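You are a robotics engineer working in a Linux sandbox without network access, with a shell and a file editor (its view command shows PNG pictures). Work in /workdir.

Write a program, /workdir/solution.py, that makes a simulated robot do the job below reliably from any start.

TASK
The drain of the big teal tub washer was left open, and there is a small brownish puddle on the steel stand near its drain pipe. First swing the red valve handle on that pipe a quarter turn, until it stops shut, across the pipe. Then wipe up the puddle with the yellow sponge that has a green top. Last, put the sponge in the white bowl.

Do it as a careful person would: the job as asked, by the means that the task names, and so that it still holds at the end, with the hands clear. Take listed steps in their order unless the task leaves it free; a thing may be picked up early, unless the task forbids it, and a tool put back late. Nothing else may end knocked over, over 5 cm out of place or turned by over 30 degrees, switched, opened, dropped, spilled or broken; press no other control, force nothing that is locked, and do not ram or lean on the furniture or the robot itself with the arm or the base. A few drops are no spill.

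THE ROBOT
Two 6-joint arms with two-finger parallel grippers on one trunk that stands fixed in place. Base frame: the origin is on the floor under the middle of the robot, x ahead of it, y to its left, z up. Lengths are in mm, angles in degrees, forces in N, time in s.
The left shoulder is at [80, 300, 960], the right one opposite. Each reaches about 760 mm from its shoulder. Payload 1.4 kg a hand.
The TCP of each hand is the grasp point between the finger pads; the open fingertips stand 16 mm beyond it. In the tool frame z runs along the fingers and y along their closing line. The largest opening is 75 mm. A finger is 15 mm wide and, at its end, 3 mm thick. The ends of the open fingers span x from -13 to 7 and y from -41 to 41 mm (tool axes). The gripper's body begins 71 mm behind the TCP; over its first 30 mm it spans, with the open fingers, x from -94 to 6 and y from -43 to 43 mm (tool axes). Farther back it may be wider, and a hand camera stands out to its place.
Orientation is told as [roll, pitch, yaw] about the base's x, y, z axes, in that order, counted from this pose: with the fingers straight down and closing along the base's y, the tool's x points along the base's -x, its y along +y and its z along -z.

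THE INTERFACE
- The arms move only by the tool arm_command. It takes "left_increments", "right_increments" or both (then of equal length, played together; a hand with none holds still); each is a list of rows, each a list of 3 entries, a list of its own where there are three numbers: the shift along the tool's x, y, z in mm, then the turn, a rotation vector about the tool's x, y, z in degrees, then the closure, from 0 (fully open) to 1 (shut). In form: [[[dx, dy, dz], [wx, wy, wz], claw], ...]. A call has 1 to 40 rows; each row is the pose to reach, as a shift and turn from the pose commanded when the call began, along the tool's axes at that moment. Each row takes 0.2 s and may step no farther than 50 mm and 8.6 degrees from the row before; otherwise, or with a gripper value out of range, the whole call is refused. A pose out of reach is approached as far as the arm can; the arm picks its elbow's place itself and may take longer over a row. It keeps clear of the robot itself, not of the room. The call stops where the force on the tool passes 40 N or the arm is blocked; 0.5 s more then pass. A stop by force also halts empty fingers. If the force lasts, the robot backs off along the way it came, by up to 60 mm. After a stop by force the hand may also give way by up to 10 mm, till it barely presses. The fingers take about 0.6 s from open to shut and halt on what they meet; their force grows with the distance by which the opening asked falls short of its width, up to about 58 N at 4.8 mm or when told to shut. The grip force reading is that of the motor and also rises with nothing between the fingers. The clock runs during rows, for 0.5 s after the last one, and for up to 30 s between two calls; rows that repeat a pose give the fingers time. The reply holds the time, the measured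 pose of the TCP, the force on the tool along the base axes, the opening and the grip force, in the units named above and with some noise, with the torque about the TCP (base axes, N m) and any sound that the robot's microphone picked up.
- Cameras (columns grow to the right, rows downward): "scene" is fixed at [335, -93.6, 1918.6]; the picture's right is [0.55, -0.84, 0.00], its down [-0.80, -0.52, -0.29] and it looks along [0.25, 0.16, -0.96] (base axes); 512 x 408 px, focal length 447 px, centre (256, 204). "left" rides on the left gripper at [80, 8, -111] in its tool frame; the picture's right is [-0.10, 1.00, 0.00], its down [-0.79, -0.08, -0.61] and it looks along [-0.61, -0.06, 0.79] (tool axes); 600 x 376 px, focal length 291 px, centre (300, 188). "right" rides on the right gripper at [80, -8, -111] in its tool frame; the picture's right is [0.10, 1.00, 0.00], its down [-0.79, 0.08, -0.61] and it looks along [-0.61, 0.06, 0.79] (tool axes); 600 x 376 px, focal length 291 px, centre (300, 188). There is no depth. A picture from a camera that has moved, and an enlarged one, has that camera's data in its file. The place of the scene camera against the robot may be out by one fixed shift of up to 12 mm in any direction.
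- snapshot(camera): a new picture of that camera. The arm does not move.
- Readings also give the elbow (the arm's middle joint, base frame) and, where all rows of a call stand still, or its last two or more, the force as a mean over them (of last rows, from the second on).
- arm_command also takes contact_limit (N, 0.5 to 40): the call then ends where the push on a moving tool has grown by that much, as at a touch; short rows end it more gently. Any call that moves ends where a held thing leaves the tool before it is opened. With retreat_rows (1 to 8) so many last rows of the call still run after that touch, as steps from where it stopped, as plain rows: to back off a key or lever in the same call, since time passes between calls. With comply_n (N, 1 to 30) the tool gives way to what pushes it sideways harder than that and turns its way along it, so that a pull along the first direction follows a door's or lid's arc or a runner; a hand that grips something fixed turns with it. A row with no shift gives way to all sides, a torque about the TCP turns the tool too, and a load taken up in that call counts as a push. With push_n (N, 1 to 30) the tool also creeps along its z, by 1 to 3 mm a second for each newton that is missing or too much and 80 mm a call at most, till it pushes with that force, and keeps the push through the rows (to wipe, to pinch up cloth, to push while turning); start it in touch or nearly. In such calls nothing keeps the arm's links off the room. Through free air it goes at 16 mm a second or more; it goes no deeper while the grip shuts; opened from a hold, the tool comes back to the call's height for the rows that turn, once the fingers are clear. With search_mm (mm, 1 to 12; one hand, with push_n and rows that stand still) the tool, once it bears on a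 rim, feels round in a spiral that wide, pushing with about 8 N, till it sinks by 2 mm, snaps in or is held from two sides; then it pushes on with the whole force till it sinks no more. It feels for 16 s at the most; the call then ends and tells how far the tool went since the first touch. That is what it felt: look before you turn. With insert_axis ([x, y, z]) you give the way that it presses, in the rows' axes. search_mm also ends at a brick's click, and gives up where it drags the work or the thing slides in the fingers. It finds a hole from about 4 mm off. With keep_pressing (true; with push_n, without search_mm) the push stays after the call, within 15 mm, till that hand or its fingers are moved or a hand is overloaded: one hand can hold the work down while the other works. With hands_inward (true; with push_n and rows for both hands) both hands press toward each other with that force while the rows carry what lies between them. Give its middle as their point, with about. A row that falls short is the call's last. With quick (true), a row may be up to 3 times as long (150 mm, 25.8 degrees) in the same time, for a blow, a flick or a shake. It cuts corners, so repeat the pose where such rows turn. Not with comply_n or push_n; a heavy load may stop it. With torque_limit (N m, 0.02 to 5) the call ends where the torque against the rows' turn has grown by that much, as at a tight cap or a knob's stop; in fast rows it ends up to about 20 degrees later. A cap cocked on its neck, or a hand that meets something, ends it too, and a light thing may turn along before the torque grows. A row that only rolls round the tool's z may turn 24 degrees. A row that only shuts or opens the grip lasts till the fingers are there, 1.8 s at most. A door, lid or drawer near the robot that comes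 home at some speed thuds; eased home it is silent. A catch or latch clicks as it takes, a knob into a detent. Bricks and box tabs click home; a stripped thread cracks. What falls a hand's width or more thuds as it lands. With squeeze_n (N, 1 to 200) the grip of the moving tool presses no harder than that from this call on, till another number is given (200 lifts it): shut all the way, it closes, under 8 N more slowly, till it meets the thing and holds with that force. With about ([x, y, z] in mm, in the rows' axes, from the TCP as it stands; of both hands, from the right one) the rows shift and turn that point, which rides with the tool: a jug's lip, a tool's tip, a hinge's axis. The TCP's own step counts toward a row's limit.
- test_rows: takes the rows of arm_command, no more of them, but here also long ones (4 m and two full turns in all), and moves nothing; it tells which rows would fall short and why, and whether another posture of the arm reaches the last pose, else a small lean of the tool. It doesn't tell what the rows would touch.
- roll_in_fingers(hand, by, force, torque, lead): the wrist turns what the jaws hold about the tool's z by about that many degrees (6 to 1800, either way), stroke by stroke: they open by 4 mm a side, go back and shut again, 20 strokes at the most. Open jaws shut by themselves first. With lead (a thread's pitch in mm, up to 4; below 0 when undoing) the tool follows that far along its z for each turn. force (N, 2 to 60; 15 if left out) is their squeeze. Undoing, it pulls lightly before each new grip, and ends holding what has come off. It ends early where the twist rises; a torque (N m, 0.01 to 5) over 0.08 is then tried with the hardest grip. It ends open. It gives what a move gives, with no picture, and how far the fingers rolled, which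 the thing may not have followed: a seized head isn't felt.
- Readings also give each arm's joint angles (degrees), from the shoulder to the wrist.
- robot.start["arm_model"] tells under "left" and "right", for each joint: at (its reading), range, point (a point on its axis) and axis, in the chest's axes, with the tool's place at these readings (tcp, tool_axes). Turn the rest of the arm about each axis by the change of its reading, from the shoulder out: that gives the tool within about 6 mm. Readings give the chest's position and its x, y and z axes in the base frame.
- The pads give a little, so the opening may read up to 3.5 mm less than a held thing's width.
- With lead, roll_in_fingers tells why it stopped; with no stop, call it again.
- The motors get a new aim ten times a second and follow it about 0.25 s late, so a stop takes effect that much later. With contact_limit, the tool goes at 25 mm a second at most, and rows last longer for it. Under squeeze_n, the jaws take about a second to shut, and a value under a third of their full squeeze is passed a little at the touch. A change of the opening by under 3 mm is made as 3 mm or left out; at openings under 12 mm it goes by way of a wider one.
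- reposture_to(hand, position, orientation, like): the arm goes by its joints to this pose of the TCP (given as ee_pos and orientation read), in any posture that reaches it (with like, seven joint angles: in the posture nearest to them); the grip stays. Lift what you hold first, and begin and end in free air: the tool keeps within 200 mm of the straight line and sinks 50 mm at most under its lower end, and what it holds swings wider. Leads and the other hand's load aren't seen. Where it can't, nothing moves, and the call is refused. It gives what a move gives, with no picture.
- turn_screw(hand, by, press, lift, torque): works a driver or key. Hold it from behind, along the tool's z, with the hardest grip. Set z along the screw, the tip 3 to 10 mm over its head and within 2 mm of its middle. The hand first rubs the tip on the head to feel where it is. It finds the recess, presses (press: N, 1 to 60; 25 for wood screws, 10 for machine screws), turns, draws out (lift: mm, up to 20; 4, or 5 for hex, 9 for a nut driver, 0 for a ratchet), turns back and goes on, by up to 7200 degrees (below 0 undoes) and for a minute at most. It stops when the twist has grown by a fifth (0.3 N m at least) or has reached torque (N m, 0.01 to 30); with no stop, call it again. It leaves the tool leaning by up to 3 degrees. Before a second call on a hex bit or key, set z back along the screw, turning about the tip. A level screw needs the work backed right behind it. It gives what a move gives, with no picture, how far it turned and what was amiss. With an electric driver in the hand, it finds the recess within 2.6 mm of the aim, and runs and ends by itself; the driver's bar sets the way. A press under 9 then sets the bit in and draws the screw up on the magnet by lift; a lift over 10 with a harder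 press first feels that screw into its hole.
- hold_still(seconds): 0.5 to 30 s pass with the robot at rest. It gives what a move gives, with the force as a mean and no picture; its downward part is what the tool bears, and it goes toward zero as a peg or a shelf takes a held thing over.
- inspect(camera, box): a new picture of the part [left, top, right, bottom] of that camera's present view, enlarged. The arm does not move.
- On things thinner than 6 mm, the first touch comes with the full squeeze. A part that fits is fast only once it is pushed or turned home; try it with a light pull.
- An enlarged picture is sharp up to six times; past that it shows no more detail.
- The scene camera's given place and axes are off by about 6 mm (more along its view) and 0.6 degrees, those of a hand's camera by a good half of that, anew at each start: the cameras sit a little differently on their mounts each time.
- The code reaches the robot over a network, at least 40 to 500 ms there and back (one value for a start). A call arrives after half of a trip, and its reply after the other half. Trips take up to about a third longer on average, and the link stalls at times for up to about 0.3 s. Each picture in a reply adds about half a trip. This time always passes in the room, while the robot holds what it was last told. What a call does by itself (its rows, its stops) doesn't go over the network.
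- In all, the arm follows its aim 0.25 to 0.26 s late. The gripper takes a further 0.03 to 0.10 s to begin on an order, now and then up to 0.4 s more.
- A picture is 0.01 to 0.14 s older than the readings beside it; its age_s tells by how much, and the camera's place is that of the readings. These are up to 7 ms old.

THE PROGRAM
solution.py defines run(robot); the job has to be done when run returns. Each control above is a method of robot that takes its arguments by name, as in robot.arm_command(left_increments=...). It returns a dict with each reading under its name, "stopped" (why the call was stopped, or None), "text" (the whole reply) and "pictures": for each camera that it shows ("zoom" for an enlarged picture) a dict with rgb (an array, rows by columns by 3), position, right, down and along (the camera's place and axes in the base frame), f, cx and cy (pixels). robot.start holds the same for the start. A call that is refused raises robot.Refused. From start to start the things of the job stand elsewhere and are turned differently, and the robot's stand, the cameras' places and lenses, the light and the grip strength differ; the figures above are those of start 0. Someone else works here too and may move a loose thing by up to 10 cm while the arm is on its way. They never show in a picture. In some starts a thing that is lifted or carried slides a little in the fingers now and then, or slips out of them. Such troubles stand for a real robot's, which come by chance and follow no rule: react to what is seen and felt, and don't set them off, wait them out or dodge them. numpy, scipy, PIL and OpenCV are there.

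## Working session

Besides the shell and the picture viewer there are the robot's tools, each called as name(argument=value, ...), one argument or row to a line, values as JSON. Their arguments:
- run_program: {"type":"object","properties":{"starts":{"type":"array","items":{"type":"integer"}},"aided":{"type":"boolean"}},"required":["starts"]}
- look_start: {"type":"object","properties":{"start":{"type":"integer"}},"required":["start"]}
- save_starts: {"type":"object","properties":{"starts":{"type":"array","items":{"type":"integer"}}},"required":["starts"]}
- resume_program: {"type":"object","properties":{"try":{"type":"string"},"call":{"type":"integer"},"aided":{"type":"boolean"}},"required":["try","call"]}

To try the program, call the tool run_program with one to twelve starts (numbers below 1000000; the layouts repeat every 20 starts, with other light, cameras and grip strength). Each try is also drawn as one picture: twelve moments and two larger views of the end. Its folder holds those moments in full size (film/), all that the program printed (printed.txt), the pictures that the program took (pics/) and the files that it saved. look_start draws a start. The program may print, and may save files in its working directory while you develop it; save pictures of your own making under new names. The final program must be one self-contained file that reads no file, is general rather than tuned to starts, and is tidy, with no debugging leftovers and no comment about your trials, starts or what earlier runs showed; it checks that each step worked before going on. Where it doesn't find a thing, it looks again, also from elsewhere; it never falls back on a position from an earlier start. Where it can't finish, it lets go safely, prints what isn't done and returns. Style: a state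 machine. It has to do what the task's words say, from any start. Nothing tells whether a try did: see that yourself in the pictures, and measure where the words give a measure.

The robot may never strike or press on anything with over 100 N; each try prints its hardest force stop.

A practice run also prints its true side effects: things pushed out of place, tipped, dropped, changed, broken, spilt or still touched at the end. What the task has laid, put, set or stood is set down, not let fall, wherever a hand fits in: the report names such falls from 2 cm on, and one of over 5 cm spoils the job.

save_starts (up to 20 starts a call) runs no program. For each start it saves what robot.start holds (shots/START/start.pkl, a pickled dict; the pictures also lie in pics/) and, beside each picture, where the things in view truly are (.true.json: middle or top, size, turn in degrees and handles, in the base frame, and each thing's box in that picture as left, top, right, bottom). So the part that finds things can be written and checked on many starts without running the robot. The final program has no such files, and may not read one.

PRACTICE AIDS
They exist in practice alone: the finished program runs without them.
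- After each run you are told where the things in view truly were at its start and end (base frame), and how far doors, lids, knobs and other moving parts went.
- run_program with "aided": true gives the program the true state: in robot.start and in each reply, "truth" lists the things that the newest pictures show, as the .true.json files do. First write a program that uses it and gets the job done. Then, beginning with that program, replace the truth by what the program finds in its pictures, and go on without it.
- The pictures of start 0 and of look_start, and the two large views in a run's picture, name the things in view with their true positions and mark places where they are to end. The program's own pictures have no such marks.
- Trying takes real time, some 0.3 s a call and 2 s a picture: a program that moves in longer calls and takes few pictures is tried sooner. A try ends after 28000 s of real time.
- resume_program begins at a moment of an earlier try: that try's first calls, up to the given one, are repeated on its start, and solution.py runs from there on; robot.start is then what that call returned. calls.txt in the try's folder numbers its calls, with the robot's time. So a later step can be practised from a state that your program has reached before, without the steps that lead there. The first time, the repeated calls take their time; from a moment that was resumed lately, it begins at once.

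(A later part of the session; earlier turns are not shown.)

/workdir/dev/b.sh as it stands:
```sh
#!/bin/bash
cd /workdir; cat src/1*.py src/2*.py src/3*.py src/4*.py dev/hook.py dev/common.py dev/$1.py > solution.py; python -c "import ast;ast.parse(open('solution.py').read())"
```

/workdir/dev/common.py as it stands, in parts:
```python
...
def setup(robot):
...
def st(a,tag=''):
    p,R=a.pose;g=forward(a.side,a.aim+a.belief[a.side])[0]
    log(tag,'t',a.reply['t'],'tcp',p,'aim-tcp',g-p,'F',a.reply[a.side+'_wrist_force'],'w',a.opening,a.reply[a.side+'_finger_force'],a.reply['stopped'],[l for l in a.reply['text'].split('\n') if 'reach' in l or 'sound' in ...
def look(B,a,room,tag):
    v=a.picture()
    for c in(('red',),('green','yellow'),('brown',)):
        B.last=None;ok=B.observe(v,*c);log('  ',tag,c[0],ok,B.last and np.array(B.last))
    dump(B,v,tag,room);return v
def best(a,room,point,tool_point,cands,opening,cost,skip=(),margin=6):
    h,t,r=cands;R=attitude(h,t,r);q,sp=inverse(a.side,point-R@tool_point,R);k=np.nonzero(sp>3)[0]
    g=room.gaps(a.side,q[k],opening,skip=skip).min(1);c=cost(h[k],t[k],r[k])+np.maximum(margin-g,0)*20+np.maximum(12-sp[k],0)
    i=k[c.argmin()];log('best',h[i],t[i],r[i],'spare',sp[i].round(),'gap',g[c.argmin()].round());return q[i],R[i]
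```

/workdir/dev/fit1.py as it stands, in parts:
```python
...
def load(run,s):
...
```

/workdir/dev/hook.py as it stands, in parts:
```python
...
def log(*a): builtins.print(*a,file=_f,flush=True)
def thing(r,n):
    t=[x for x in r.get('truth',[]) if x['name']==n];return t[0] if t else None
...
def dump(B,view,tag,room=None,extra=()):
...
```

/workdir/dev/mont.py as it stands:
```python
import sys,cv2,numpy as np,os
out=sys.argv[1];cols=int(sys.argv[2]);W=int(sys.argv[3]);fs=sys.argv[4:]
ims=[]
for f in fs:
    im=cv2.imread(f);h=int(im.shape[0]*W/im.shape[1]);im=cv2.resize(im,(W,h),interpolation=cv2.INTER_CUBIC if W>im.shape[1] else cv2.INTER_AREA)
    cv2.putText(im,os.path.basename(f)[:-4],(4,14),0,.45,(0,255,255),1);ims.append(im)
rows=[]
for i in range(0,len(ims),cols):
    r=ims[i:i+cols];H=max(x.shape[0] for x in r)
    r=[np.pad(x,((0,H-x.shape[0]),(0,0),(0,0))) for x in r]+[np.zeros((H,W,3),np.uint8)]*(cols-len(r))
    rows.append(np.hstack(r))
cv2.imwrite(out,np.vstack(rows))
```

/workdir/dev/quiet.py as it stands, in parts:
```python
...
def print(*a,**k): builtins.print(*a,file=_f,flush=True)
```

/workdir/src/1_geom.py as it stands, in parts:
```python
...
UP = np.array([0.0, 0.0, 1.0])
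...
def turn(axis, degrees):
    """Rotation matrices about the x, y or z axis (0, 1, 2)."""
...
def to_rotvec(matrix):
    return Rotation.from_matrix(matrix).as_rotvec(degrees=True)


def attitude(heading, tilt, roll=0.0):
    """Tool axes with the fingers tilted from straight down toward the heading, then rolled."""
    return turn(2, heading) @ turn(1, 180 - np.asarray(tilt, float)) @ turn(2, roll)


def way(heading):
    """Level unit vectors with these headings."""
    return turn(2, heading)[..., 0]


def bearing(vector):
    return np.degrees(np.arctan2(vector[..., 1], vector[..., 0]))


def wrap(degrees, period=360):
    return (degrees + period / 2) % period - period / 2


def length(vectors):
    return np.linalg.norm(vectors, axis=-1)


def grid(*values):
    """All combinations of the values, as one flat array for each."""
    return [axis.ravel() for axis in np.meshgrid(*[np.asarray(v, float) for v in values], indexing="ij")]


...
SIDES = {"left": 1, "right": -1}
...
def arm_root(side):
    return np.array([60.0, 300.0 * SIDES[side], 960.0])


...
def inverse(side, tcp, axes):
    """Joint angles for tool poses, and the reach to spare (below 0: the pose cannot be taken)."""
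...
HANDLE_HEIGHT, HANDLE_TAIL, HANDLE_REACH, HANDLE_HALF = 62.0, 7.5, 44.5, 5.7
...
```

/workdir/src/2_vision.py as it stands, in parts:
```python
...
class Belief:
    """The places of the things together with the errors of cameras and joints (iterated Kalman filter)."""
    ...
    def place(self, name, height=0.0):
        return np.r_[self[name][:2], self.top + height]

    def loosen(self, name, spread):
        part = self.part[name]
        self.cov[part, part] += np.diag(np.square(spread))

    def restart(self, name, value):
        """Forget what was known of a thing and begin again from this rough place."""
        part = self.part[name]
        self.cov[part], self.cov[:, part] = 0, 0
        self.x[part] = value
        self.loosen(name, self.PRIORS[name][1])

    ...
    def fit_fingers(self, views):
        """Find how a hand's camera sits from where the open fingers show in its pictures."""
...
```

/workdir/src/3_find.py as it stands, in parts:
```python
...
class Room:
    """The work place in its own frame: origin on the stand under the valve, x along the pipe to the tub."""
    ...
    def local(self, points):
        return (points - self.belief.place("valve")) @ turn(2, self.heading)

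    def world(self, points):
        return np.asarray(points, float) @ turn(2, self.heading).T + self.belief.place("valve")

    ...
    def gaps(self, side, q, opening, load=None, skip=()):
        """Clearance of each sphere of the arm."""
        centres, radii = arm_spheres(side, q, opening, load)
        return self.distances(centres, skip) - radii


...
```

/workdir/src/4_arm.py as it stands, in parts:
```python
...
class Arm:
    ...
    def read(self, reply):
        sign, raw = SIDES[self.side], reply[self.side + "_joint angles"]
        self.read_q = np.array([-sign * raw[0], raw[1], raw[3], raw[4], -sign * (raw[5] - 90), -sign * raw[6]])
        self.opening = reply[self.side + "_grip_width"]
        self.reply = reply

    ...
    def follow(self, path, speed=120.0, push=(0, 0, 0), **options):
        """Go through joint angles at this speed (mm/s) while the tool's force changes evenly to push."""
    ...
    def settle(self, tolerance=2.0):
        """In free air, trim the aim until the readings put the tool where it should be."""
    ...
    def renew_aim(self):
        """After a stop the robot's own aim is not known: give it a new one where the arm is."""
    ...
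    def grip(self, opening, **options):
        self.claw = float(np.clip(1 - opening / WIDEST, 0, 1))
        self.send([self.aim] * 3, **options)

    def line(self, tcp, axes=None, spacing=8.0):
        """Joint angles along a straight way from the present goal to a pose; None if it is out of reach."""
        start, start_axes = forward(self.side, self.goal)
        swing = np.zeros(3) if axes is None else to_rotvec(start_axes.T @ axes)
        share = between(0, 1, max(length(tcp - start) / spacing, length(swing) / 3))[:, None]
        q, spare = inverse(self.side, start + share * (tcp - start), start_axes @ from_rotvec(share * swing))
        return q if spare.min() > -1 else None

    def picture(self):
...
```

```bash
cd /workdir; cat > dev/e8.py <<'E'
GAP=36.;FORK=np.array([-1,0,1.])
def fork_pose(room,angle,trace,heading,tilt):
    lead=np.radians(heading-trace)
    roll=np.degrees(np.arctan2(np.sin(lead),np.cos(lead)*np.cos(np.radians(tilt))))
    axes=attitude(room.heading+heading,tilt,roll)
    return room.world(29*way(angle)+HANDLE_HEIGHT*UP)-axes@FORK,axes
def run(robot):
    B,A,room,sc=setup(robot)
    T=thing(robot.start,'washer drain valve');side=min(SIDES,key=lambda s:length((B.place('valve')-arm_root(s))[:2]));a=A[side]
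    b=bearing(B.place('valve')-arm_root(side));vs=[]
    for off,roll in(([-170,-30,170],-20),([-130,40,130],20),([-60,15,100],0)):
        q,R=best(a,room,room.world(off),np.zeros(3),grid(b+np.arange(-20,21,5),np.arange(10,70,4),[roll]),75,lambda h,t,r:t+abs(h-b),margin=20)
        a.follow(q,150);vs.append(look(B,a,room,'look'))
        if len(vs)==2: log('fingers',B.fit_fingers(vs),B.last,B[side+' mount'])
    log('valve',B['valve'],B.top,T and T['pivot'],B[side],np.sqrt(np.diag(B.cov))[B.part['valve']])
    first=wrap(B['valve'][2]-room.heading);s=np.linspace(0,1,19);trace=first+s*(-115-first);ang=np.maximum(np.minimum(trace+12,first),-90)
    h0,h1,t=grid(np.arange(-40,31,5),np.arange(-75,1,5),np.arange(16,70,3))
    H=h0[:,None]+s*(h1-h0)[:,None];P,R=fork_pose(room,ang,trace,H,t[:,None]+0*H);Q,sp=inverse(side,P,R)
    cost=t+.35*(h1-h0)+.15*abs(h0-first);cost[(sp.min(1)<7)|(h1>h0)]=1e9
    for i in np.argsort(cost)[:60]:
        g=room.gaps(side,Q[i],16,skip=('handle',)).min(1);g0=room.gaps(side,Q[i,0],GAP,skip=('handle',)).min()
        if min(g.min(),g0)>1.5:break
    log(h0[i],h1[i],t[i],cost[i],g,g0,Q[i,0],Q[i,-1]);P,R,Q=P[i],R[i],Q[i]
    a.grip(GAP);p=P[0]
    a.follow(inverse(side,p-R[0,:,2]*22+10*UP,R[0])[0],80);look(B,a,room,'pre')
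    a.follow(a.line(p,R[0]),40);st(a,'in');a.settle();look(B,a,room,'at')
    a.grip(13);st(a,'gripped')
    for k in range(1,len(s)):
        ok=a.follow(Q[k],50)
        p,Rn=a.pose;pad=room.local(p+Rn@FORK);v=thing(a.reply,'washer drain valve')
        log('trace %.0f hand %.0f pos %.0f true %.1f r %.0f z %.0f'%(trace[k],wrap(bearing(Rn[:,1])-90-room.heading),bearing(pad),v['now']-90,length(pad[:2]),pad[2]),'twist',to_rotvec(Rn@R[k].T),'F',a.reply[side+'_wrist_force'],a.opening,a.reply[side+'_finger_force'],a.reply['stopped'])
        if not ok:break
    dump(B,a.picture(),'end',room)
    a.renew_aim();a.follow(Q[-4]);a.grip(GAP);st(a,'relaxed');p,R=a.pose;a.follow(a.line(p-30*R[:,2]),40);a.follow(a.line(p-40*R[:,2]+25*UP),60)
    B.x[B.part['valve']][2]=room.heading-90;B.loosen('valve',[0,0,20]);look(B,a,room,'after');log(wrap(B['valve'][2]-room.heading))
    q,R=best(a,room,room.world([-40,-15,150]),np.zeros(3),grid(b+np.arange(-20,21,5),np.arange(10,70,4),[0]),75,lambda h,t,r:t+abs(h-b),margin=20)
    a.follow(q);a.grip(75);look(B,a,room,'after');log(wrap(B['valve'][2]-room.heading))
E
dev/b.sh e8
```

```text
(no output)
```

run_program(
  starts=[0,4],
  aided=true,
)

```text
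start 0: the program ran to its end; ended at 64 s after 50 calls; force stops 0; side effects: sponge was laid on the spill, not wiped over it; picture: runs/009_start0/film.png
truly, at the start (base frame, mm): washer drain valve middle [673.0, -180.0, 919.0], turned to 90.0 degrees (shut 0.0, open 90.0); sponge middle [529.0, 144.0, 878.0]; enamel bowl middle [687.0, 308.0, 890.0], turned -119.0 degrees; steel beaker middle [590.0, 500.0, 912.0], turned -180.0 degrees; steel beaker middle [590.0, 630.0, 912.0], turned -90.0 degrees; blue flannel middle [633.0, -672.0, 865.0], its own corners [[533.0, -568.0, 865.0], [527.0, -765.0, 865.0], [726.0, -772.0, 865.0], [731.0, -575.0, 865.0]], 100% lying open
truly, at the end (base frame, mm): washer drain valve middle [661.0, -193.0, 919.0], turned to 5.9 degrees (shut 0.0, open 90.0); sponge middle [529.0, 144.0, 878.0]; enamel bowl middle [687.0, 308.0, 890.0], turned -119.0 degrees; washer lid middle [877.0, -300.0, 1139.0], turned to -0.0 degrees (shut 0.0, open 92.0); steel beaker middle [590.0, 500.0, 912.0], turned -180.0 degrees; washing tablet middle [830.0, 50.0, 869.0], turned -90.0 degrees; steel beaker middle [590.0, 630.0, 912.0], turned -90.0 degrees; washing tablet middle [890.0, 50.0, 869.0], turned -90.0 degrees; washing tablet middle [950.0, 50.0, 869.0], turned -90.0 degrees
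truly, parts that move: washer drain valve turns from 0 (shut) to 90 (open) degrees: 90 at the start, 5.9 to 90 on the way, 5.9 at the end; steriliser door turns from 0 (shut) to 105 (open) degrees: 0 at the start, 0 to 0 on the way, 0 at the end; washer lid turns from 0 (shut) to 92 (open) degrees: -0 at the start, -0 to -0 on the way, -0 at the end

start 4: the program crashed; ended at 26 s after 19 calls; force stops 0; side effects: sponge was laid on the spill, not wiped over it; picture: runs/009_start4/film.png
truly, at the start (base frame, mm): washer drain valve middle [723.0, -80.0, 919.0], turned to 90.0 degrees (shut 0.0, open 90.0); sponge middle [584.0, 156.0, 878.0]; enamel bowl middle [790.0, 362.0, 890.0], turned 169.0 degrees; steel beaker middle [640.0, 600.0, 912.0], turned -180.0 degrees; blue flannel middle [683.0, -572.0, 865.0], its own corners [[583.0, -468.0, 865.0], [577.0, -665.0, 865.0], [776.0, -672.0, 865.0], [781.0, -475.0, 865.0]], 100% lying open
truly, at the end (base frame, mm): washer drain valve middle [723.0, -80.0, 919.0], turned to 90.0 degrees (shut 0.0, open 90.0); sponge middle [584.0, 156.0, 878.0]; enamel bowl middle [790.0, 362.0, 890.0], turned 169.0 degrees; steel beaker middle [640.0, 600.0, 912.0], turned -180.0 degrees; washing tablet middle [880.0, 150.0, 869.0], turned -90.0 degrees; washer lid middle [927.0, -200.0, 1139.0], turned to -0.0 degrees (shut 0.0, open 92.0); blue flannel middle [683.0, -572.0, 865.0], its own corners [[583.0, -468.0, 865.0], [577.0, -665.0, 865.0], [776.0, -672.0, 865.0], [781.0, -475.0, 865.0]], 100% lying open
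truly, parts that move: washer drain valve turns from 0 (shut) to 90 (open) degrees: 90 at the start, 90 to 90 on the way, 90 at the end; washer lid turns from 0 (shut) to 92 (open) degrees: -0 at the start, -0 to -0 on the way, -0 at the end
Traceback (most recent call last):
  File "solution.py", line 839, in run
    a.follow(a.line(p,R[0]),40);st(a,'in');a.settle();look(B,a,room,'at')
    ~~~~~~~~^^^^^^^^^^^^^^^^^^^
  File "solution.py", line 703, in follow
    for goal in np.atleast_2d(path) - self.belief[self.side]:
                ~~~~~~~~~~~~~~~~~~~~^~~~~~~~~~~~~~~~~~~~~~~~
TypeError: unsupported operand type(s) for -: 'NoneType' and 'float'
```

```bash
cd /workdir; tail -n +19 runs/009_start0/log.txt | grep -v "green\|brown"; tail -n +19 runs/009_start4/log.txt| grep -v "green\|brown"
```

```text
valve [ 660.6 -177.5  360.1] 859.6848642392677 [660.0, -180.0, 901.0] [-0.1  0.2  0.5  0.4 -0.4  5.2] [3.2 4.6 0.4]
10.0 -10.0 52.0 46.488103672522875 [ 4.2  2.9  2.   2.5  3.4  4.5  5.9  7.3  8.8  9.7 10.2 10.4 10.4 10.5 10.6 10.8 10.3  9.7  9.1] 8.812376830795074 [10.  51.  58.  19.  -0.  15.8] [  9.3  36.9  91.3   1.4  15.1 111.6]
   pre red True [0.4 1.4]
in t 28.2 tcp [ 688.5 -174.4  922. ] aim-tcp [ 2.1  0.1 -3.1] F [-13.5, -2.2, -1.2] w 36.0 0.1 None []
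   at red True [0.9 1.7]
gripped t 30.9 tcp [ 688.3 -178.2  919.4] aim-tcp [ 0.7 -4.3  9.9] F [-0.9, 0.5, -0.1] w 14.5 18.0 None []
trace -6 hand -3 pos 0 true -0.3 r 31 z 61 twist [-2.9 -0.7  2.8] F [7.0, 2.8, -1.0] 15.4 30.8 None
trace -13 hand -9 pos -6 true -7.2 r 31 z 61 twist [-3.7 -0.7  2.9] F [1.2, 1.0, -0.5] 16.1 33.8 None
trace -19 hand -16 pos -13 true -13.8 r 30 z 62 twist [-4.1 -0.5  2.7] F [14.4, 1.5, 0.3] 16.6 37.6 None
trace -25 hand -22 pos -20 true -20.0 r 30 z 61 twist [-4.2 -0.2  2.7] F [7.8, 1.2, 0.1] 17.2 40.7 None
trace -32 hand -27 pos -25 true -25.5 r 31 z 62 twist [-4.5 -0.4  2.8] F [7.8, 1.8, 1.0] 17.4 58.3 None
trace -38 hand -33 pos -32 true -31.4 r 30 z 61 twist [-4.6 -0.3  2.6] F [0.0, 0.0, -1.3] 17.8 57.5 None
trace -45 hand -39 pos -37 true -36.6 r 30 z 62 twist [-4.7 -0.3  3. ] F [12.1, 1.0, 0.3] 18.0 57.7 None
trace -51 hand -45 pos -44 true -42.3 r 31 z 62 twist [-4.5 -0.1  2.7] F [5.9, 0.3, 0.7] 18.1 57.8 None
trace -57 hand -51 pos -50 true -47.6 r 31 z 62 twist [-4.5 -0.2  2.8] F [6.9, 0.1, 0.4] 18.2 57.4 None
trace -64 hand -57 pos -56 true -52.8 r 30 z 62 twist [-4.4 -0.2  2.9] F [-1.2, 1.4, -0.5] 18.3 57.7 None
trace -70 hand -61 pos -59 true -56.5 r 30 z 62 twist [-5.6 -0.3  3.5] F [5.3, 0.5, 0.0] 18.3 57.9 None
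trace -77 hand -66 pos -64 true -60.8 r 30 z 62 twist [-5.9 -0.7  3.6] F [2.8, -0.4, 0.5] 18.4 57.8 None
trace -83 hand -71 pos -69 true -64.8 r 30 z 63 twist [-6.2 -0.9  3.8] F [11.4, 0.7, -0.7] 18.6 57.7 None
trace -89 hand -77 pos -74 true -69.2 r 31 z 63 twist [-7.1 -1.2  3.5] F [6.7, 0.0, 1.5] 18.7 57.7 None
trace -96 hand -82 pos -78 true -72.8 r 31 z 63 twist [-7.7 -1.1  3.6] F [5.9, 0.6, 0.1] 19.0 58.1 None
trace -102 hand -89 pos -82 true -77.3 r 32 z 63 twist [-7.8 -1.2  3.2] F [6.5, 1.3, -0.7] 19.4 57.7 None
trace -109 hand -95 pos -86 true -80.8 r 32 z 63 twist [-8.2 -0.9  3.4] F [2.0, -0.4, 0.4] 19.8 58.0 None
trace -115 hand -101 pos -89 true -84.0 r 32 z 62 twist [-8.7 -0.2  3.6] F [4.5, 0.1, -0.3] 20.4 58.3 None
relaxed t 53.5 tcp [ 659.4 -210.6  920.6] aim-tcp [0. 0. 0.] F [-0.8, 0.7, -0.5] w 36.3 0.2 None ["right hand out of reach, approached as far as the arm can: row 1 (row 1: the arm can't take that pose from this posture; short by 0.0 mm and 4.0 degrees)"]
   after red True [0.2 3.1]
-84.7875258572979
best 10.321108433487309 42.0 0.0 spare 23.0 gap 62.0
   after red True [0.2 0.7]
-84.89405896808825
valve [718.6 -85.7  -0. ] 860.8018949532737 [710.0, -80.0, 901.0] [ 0.2  0.1  0.  -1.   1.  -4.5] [3.2 5.  0.4]
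-40.0 -70.0 40.0 1000000000.0 [-3.2 -4.2 -5.  -5.3 -5.3 -5.  -4.4 -3.5 -2.3 -1.4 -1.2 -0.9 -0.4  0.1  0.7  1.4  1.9  1.9  1.9] -8.097537322269545 [24.7 75.  13.8 72.9 36.2 11. ] [ 23.3  74.1  13.8  96.6  39.8 149.5]
   pre red False None
```

```bash
cd /workdir; tail -14 runs/009_start0/calls.txt | cut -c1-420; python dev/mont.py /tmp/m.png 2 700 runs/009_start0/d08*.jpg runs/009_start0/d09*.jpg runs/009_start0/d10*.jpg runs/009_start0/film/08*
```

```text
37 47.2 s arm_command
38 48.0 s arm_command
39 48.9 s arm_command
40 49.8 s arm_command
41 50.7 s arm_command
42 50.8 s snapshot
43 52.0 s arm_command
44 53.5 s arm_command
45 55.0 s arm_command
46 56.7 s arm_command
47 56.9 s snapshot
48 62.0 s arm_command
49 63.5 s arm_command
50 63.6 s snapshot
```

View /tmp/m.png

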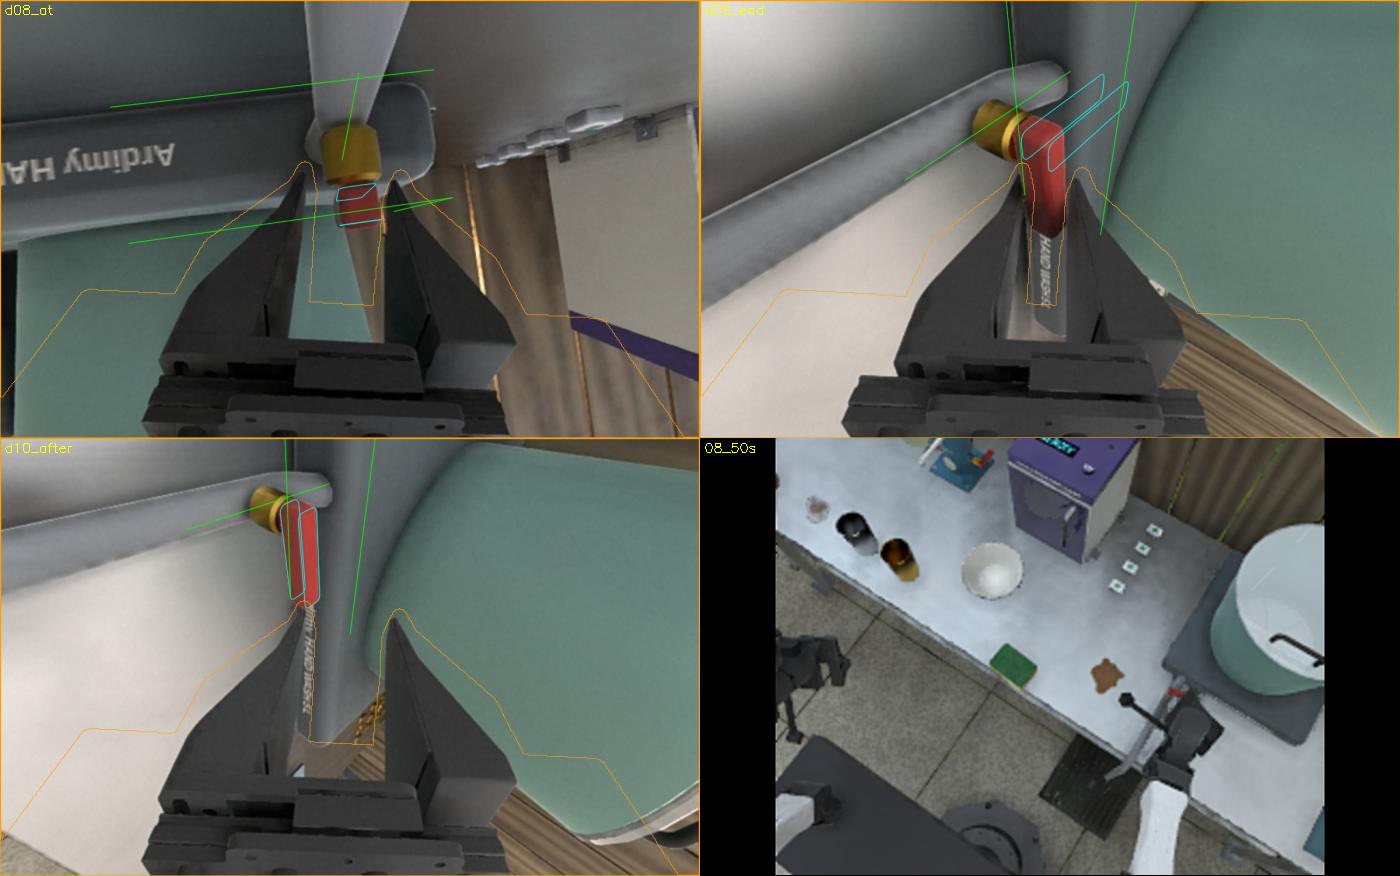

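```bash
cd /workdir; cat > dev/t_swing.py <<'E'
import glob,json,time
for f in sorted(glob.glob('src/[1-4]*.py')):exec(open(f).read())
np.set_printoptions(suppress=True,linewidth=220,precision=1)
FORK=np.array([-1,0,1.])
def plan(room,side,first):
    s=np.linspace(0,1,12);angle=first+s*(-112-first)
    h0,h1,t0,dt,ahead=[v[:,None] for v in grid(np.arange(-40,31,10),np.arange(-70,11,10),np.arange(20,70,4),[-12,-6,0],[0,12])]
    H=h0+s*(h1-h0);T=t0+s*dt;lead=np.radians(H-(first-ahead+s*(-98-first+ahead)))
    roll=np.degrees(np.arctan2(np.sin(lead),np.cos(lead)*np.cos(np.radians(T))))
    R=attitude(room.heading+H,T,roll);Q,sp=inverse(side,room.world(29*way(angle)+HANDLE_HEIGHT*UP)-R@FORK,R)
    cost=(T.mean(1)+.2*abs(roll).mean(1)+.2*ahead[:,0]+.1*abs(roll[:,0]))
    ok=np.nonzero(sp.min(1)>7)[0]
    for n,i in enumerate(ok[np.argsort(cost[ok])]):
        g=room.gaps(side,Q[i],18,skip=('handle',)).min(1);g0=room.gaps(side,Q[i,0],36,skip=('handle',)).min()
        if min(g.min(),g0)>1:return len(ok),n,h0[i],h1[i],t0[i],dt[i],ahead[i],roll[i,[0,-1]],g.min().round(),g0.round()
    return len(ok)
for piv,hd in [((610,-280),0),((610,-80),0),((660,-180),0),((710,-280),0),((710,-180),0),((710,-80),0),((722,-78),0),((735,-70),0),((445,-559),-45),((559,375),45),((523,339),45)]:
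    B=Belief();B.restart('valve',[*piv,hd]);room=Room(B,hd);side=min(SIDES,key=lambda s:length((B.place('valve')-arm_root(s))[:2]))
    t=time.time();print(piv,side,plan(room,side,0),round(time.time()-t,2));print('     ',plan(room,side,-80))
E
python dev/t_swing.py
```

```text
(610, -280) right (3457, 0, array([0.]), array([-60.]), array([32.]), array([-6.]), array([0.]), array([ 0., 41.]), np.float64(4.0), np.float64(2.0)) 0.09
      (4716, 0, array([-40.]), array([-20.]), array([24.]), array([-12.]), array([0.]), array([42.6, 78.3]), np.float64(12.0), np.float64(19.0))
(610, -80) right (651, 0, array([0.]), array([10.]), array([44.]), array([-12.]), array([0.]), array([  0. , 105.4]), np.float64(7.0), np.float64(10.0)) 0.05
      (811, 0, array([-30.]), array([10.]), array([32.]), array([0.]), array([0.]), array([ 54.6, 105.4]), np.float64(10.0), np.float64(19.0))
(660, -180) right (1205, 0, array([0.]), array([-40.]), array([48.]), array([-12.]), array([0.]), array([ 0. , 63.2]), np.float64(6.0), np.float64(9.0)) 0.05
      (2405, 0, array([-20.]), array([-20.]), array([32.]), array([-6.]), array([0.]), array([63.9, 79.2]), np.float64(13.0), np.float64(17.0))
(710, -280) right (910, 5, array([-10.]), array([-40.]), array([56.]), array([-12.]), array([12.]), array([ 3.6, 65.8]), np.float64(6.0), np.float64(5.0)) 0.06
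      (2032, 0, array([-30.]), array([-30.]), array([44.]), array([-6.]), array([0.]), array([58.9, 72.3]), np.float64(14.0), np.float64(17.0))
(710, -180) right (537, 4, array([-10.]), array([-40.]), array([60.]), array([-12.]), array([12.]), array([ 4. , 67.3]), np.float64(6.0), np.float64(5.0)) 0.06
      (1647, 0, array([-20.]), array([-20.]), array([44.]), array([-6.]), array([0.]), array([67.4, 80.5]), np.float64(13.0), np.float64(16.0))
(710, -80) right (176, 9, array([0.]), array([-20.]), array([64.]), array([-12.]), array([12.]), array([25.9, 82.5]), np.float64(4.0), np.float64(6.0)) 0.07
      (810, 0, array([-10.]), array([-10.]), array([48.]), array([-6.]), array([0.]), array([76.3, 88.5]), np.float64(11.0), np.float64(15.0))
(722, -78) right (65, 5, array([0.]), array([-20.]), array([68.]), array([-12.]), array([12.]), array([29.6, 83.2]), np.float64(4.0), np.float64(6.0)) 0.07
      (685, 0, array([10.]), array([0.]), array([48.]), array([-6.]), array([0.]), array([90., 96.]), np.float64(10.0), np.float64(11.0))
(735, -70) right 0 0.05
      (517, 0, array([10.]), array([0.]), array([52.]), array([-6.]), array([0.]), array([90. , 95.6]), np.float64(9.0), np.float64(11.0))
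(445, -559) right (3999, 386, array([0.]), array([-70.]), array([32.]), array([-12.]), array([0.]), array([ 0. , 29.5]), np.float64(2.0), np.float64(2.0)) 0.84
      (4000, 0, array([-40.]), array([-70.]), array([20.]), array([-12.]), array([0.]), array([41.8, 28.2]), np.float64(13.0), np.float64(18.0))
(559, 375) left (4299, 43, array([0.]), array([-70.]), array([32.]), array([-12.]), array([0.]), array([ 0. , 29.5]), np.float64(2.0), np.float64(2.0)) 0.14
      (4316, 0, array([-40.]), array([-70.]), array([20.]), array([-6.]), array([0.]), array([41.8, 28.7]), np.float64(13.0), np.float64(18.0))
(523, 339) left (5401, 338, array([0.]), array([-70.]), array([32.]), array([-12.]), array([0.]), array([ 0. , 29.5]), np.float64(2.0), np.float64(2.0)) 0.74
      (5333, 0, array([-40.]), array([-70.]), array([20.]), array([-12.]), array([0.]), array([41.8, 28.2]), np.float64(13.0), np.float64(18.0))
```

```bash
cd /workdir; python - <<'E'
import json,glob,numpy as np
exec(open('src/1_geom.py').read())
for s in range(20):
    T={}
    for f in glob.glob(f'shots/{s}/pics/*.true.json'):
        for t in json.load(open(f))['things']:T[t['name']]=t
    v=T.get('washer drain valve');sp=T.get('sponge');b=T.get('enamel bowl')
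    if not v: print(s,'no valve');continue
    piv=np.array(v['pivot']);hd=bearing(np.array(v['handles'][0])-piv);pud=piv+turn(2,hd)@[-28,137,0]
    side='right' if s==1 else 'left';o=arm_root(side)
    f=lambda p:'r%4.0f b%4.0f'%(length((p-o)[:2]),bearing(p-o))
    c=np.array(sp['corners']) if sp else None
    ax=bearing(c[1]-c[0]) if sp and length(c[1]-c[0])>length(c[2]-c[1]) else (bearing(c[2]-c[1]) if sp else 0)
    loc=lambda p:np.round(((np.array(p)-piv)@turn(2,hd))[:2])
    print(s,piv[:2],'puddle',f(pud),'| sponge',sp and f(np.array(sp['centre'])),sp and 'd%4.0f'%wrap(ax-bearing(np.array(sp['centre'])-o),180),sp and loc(sp['centre']),'| bowl',b and f(np.array(b['centre'])),b and loc(b['centre']))
for t in (30,40,45,50,55,58):
    row=[]
    for d in (0,20,30,40,50,60,70,80,90):
        r=np.arange(400,760,2.);R=attitude(d,t);q,sp=inverse('left',arm_root('left')+r[:,None]*way(0)+[0,0,886-960],R);row.append(int(r[sp>6].max()) if (sp>6).any() else 0)
    print(t,row)
E
```

```text
0 [ 660. -180.] puddle r 667 b -31 | sponge r 494 b -18 d -77 [-131.  324.] | bowl r 627 b   1 [ 27. 488.]
1 [ 445. -559.] puddle r 480 b -17 | sponge r 523 b  -2 d  80 [-69. 273.] | bowl r 738 b   3 [ 50. 458.]
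2 [660. -80.] puddle r 621 b -23 | sponge r 560 b  -6 d  -0 [-43. 326.] | bowl r 629 b  13 [ 12. 526.]
3 [ 710. -180.] puddle r 710 b -29 | sponge r 608 b -21 d -54 [-82. 264.] | bowl r 756 b  -7 [100. 384.]
4 [710. -80.] puddle r 668 b -21 | sponge r 543 b -15 d -85 [-126.  236.] | bowl r 733 b   5 [ 80. 442.]
5 [ 710. -130.] puddle r 688 b -25 | sponge r 755 b -15 d   4 [ 78. 231.] | bowl r 586 b -11 [-75. 318.]
6 [559. 375.] puddle r 411 b  22 | sponge r 394 b  39 d  -4 [-15. 255.] | bowl r 443 b  76 [-25. 528.]
7 [ 610. -180.] puddle r 625 b -33 | sponge r 623 b -21 d -86 [ 33. 259.] | bowl r 585 b  -2 [ 35. 458.]
8 [ 660. -130.] puddle r 643 b -27 | sponge r 562 b -16 d -63 [-59. 278.] | bowl r 588 b   9 [-19. 521.]
9 [ 610. -130.] puddle r 599 b -29 | sponge r 648 b -17 d -79 [ 70. 240.] | bowl r 572 b   6 [ 18. 494.]
10 [ 610. -130.] puddle r 599 b -29 | sponge r 603 b -13 d   6 [ 38. 297.] | bowl r 604 b  10 [ 45. 536.]
11 [ 660. -130.] puddle r 643 b -27 | sponge r 676 b -16 d -54 [ 51. 249.] | bowl r 589 b   6 [-14. 487.]
12 [523. 339.] puddle r 365 b  19 | sponge r 350 b  39 d  62 [ -7. 266.] | bowl r 370 b  67 [-13. 440.]
13 [ 660. -180.] puddle r 667 b -31 | sponge r 509 b -20 d  78 [-121.  308.] | bowl r 664 b  -3 [ 63. 450.]
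14 [ 660. -230.] puddle r 694 b -34 | sponge r 600 b -20 d  80 [-35. 327.] | bowl r 601 b  -3 [  0. 500.]
15 [660. -80.] puddle r 621 b -23 | sponge r 508 b  -7 d -56 [-96. 318.] | bowl r 672 b   5 [ 70. 435.]
16 [ 610. -130.] puddle r 599 b -29 | sponge r 470 b  -7 d -18 [-83. 375.] | bowl r 594 b   9 [ 36. 526.]
17 [ 710. -180.] puddle r 710 b -29 | sponge r 698 b -16 d  12 [ 20. 284.] | bowl r 565 b  -6 [-88. 423.]
18 [ 610. -130.] puddle r 599 b -29 | sponge r 642 b  -7 d  -1 [ 88. 357.] | bowl r 457 b   4 [-94. 464.]
19 [ 610. -280.] puddle r 685 b -40 | sponge r 567 b -24 d  55 [-34. 346.] | bowl r 642 b  -7 [ 87. 501.]
30 [586, 582, 574, 566, 554, 542, 526, 512, 484]
40 [630, 624, 614, 600, 582, 562, 538, 514, 472]
45 [652, 644, 632, 616, 596, 572, 544, 516, 460]
50 [672, 662, 650, 634, 610, 582, 550, 514, 444]
55 [692, 680, 668, 650, 624, 594, 556, 512, 0]
58 [702, 692, 678, 658, 632, 600, 558, 508, 0]
```

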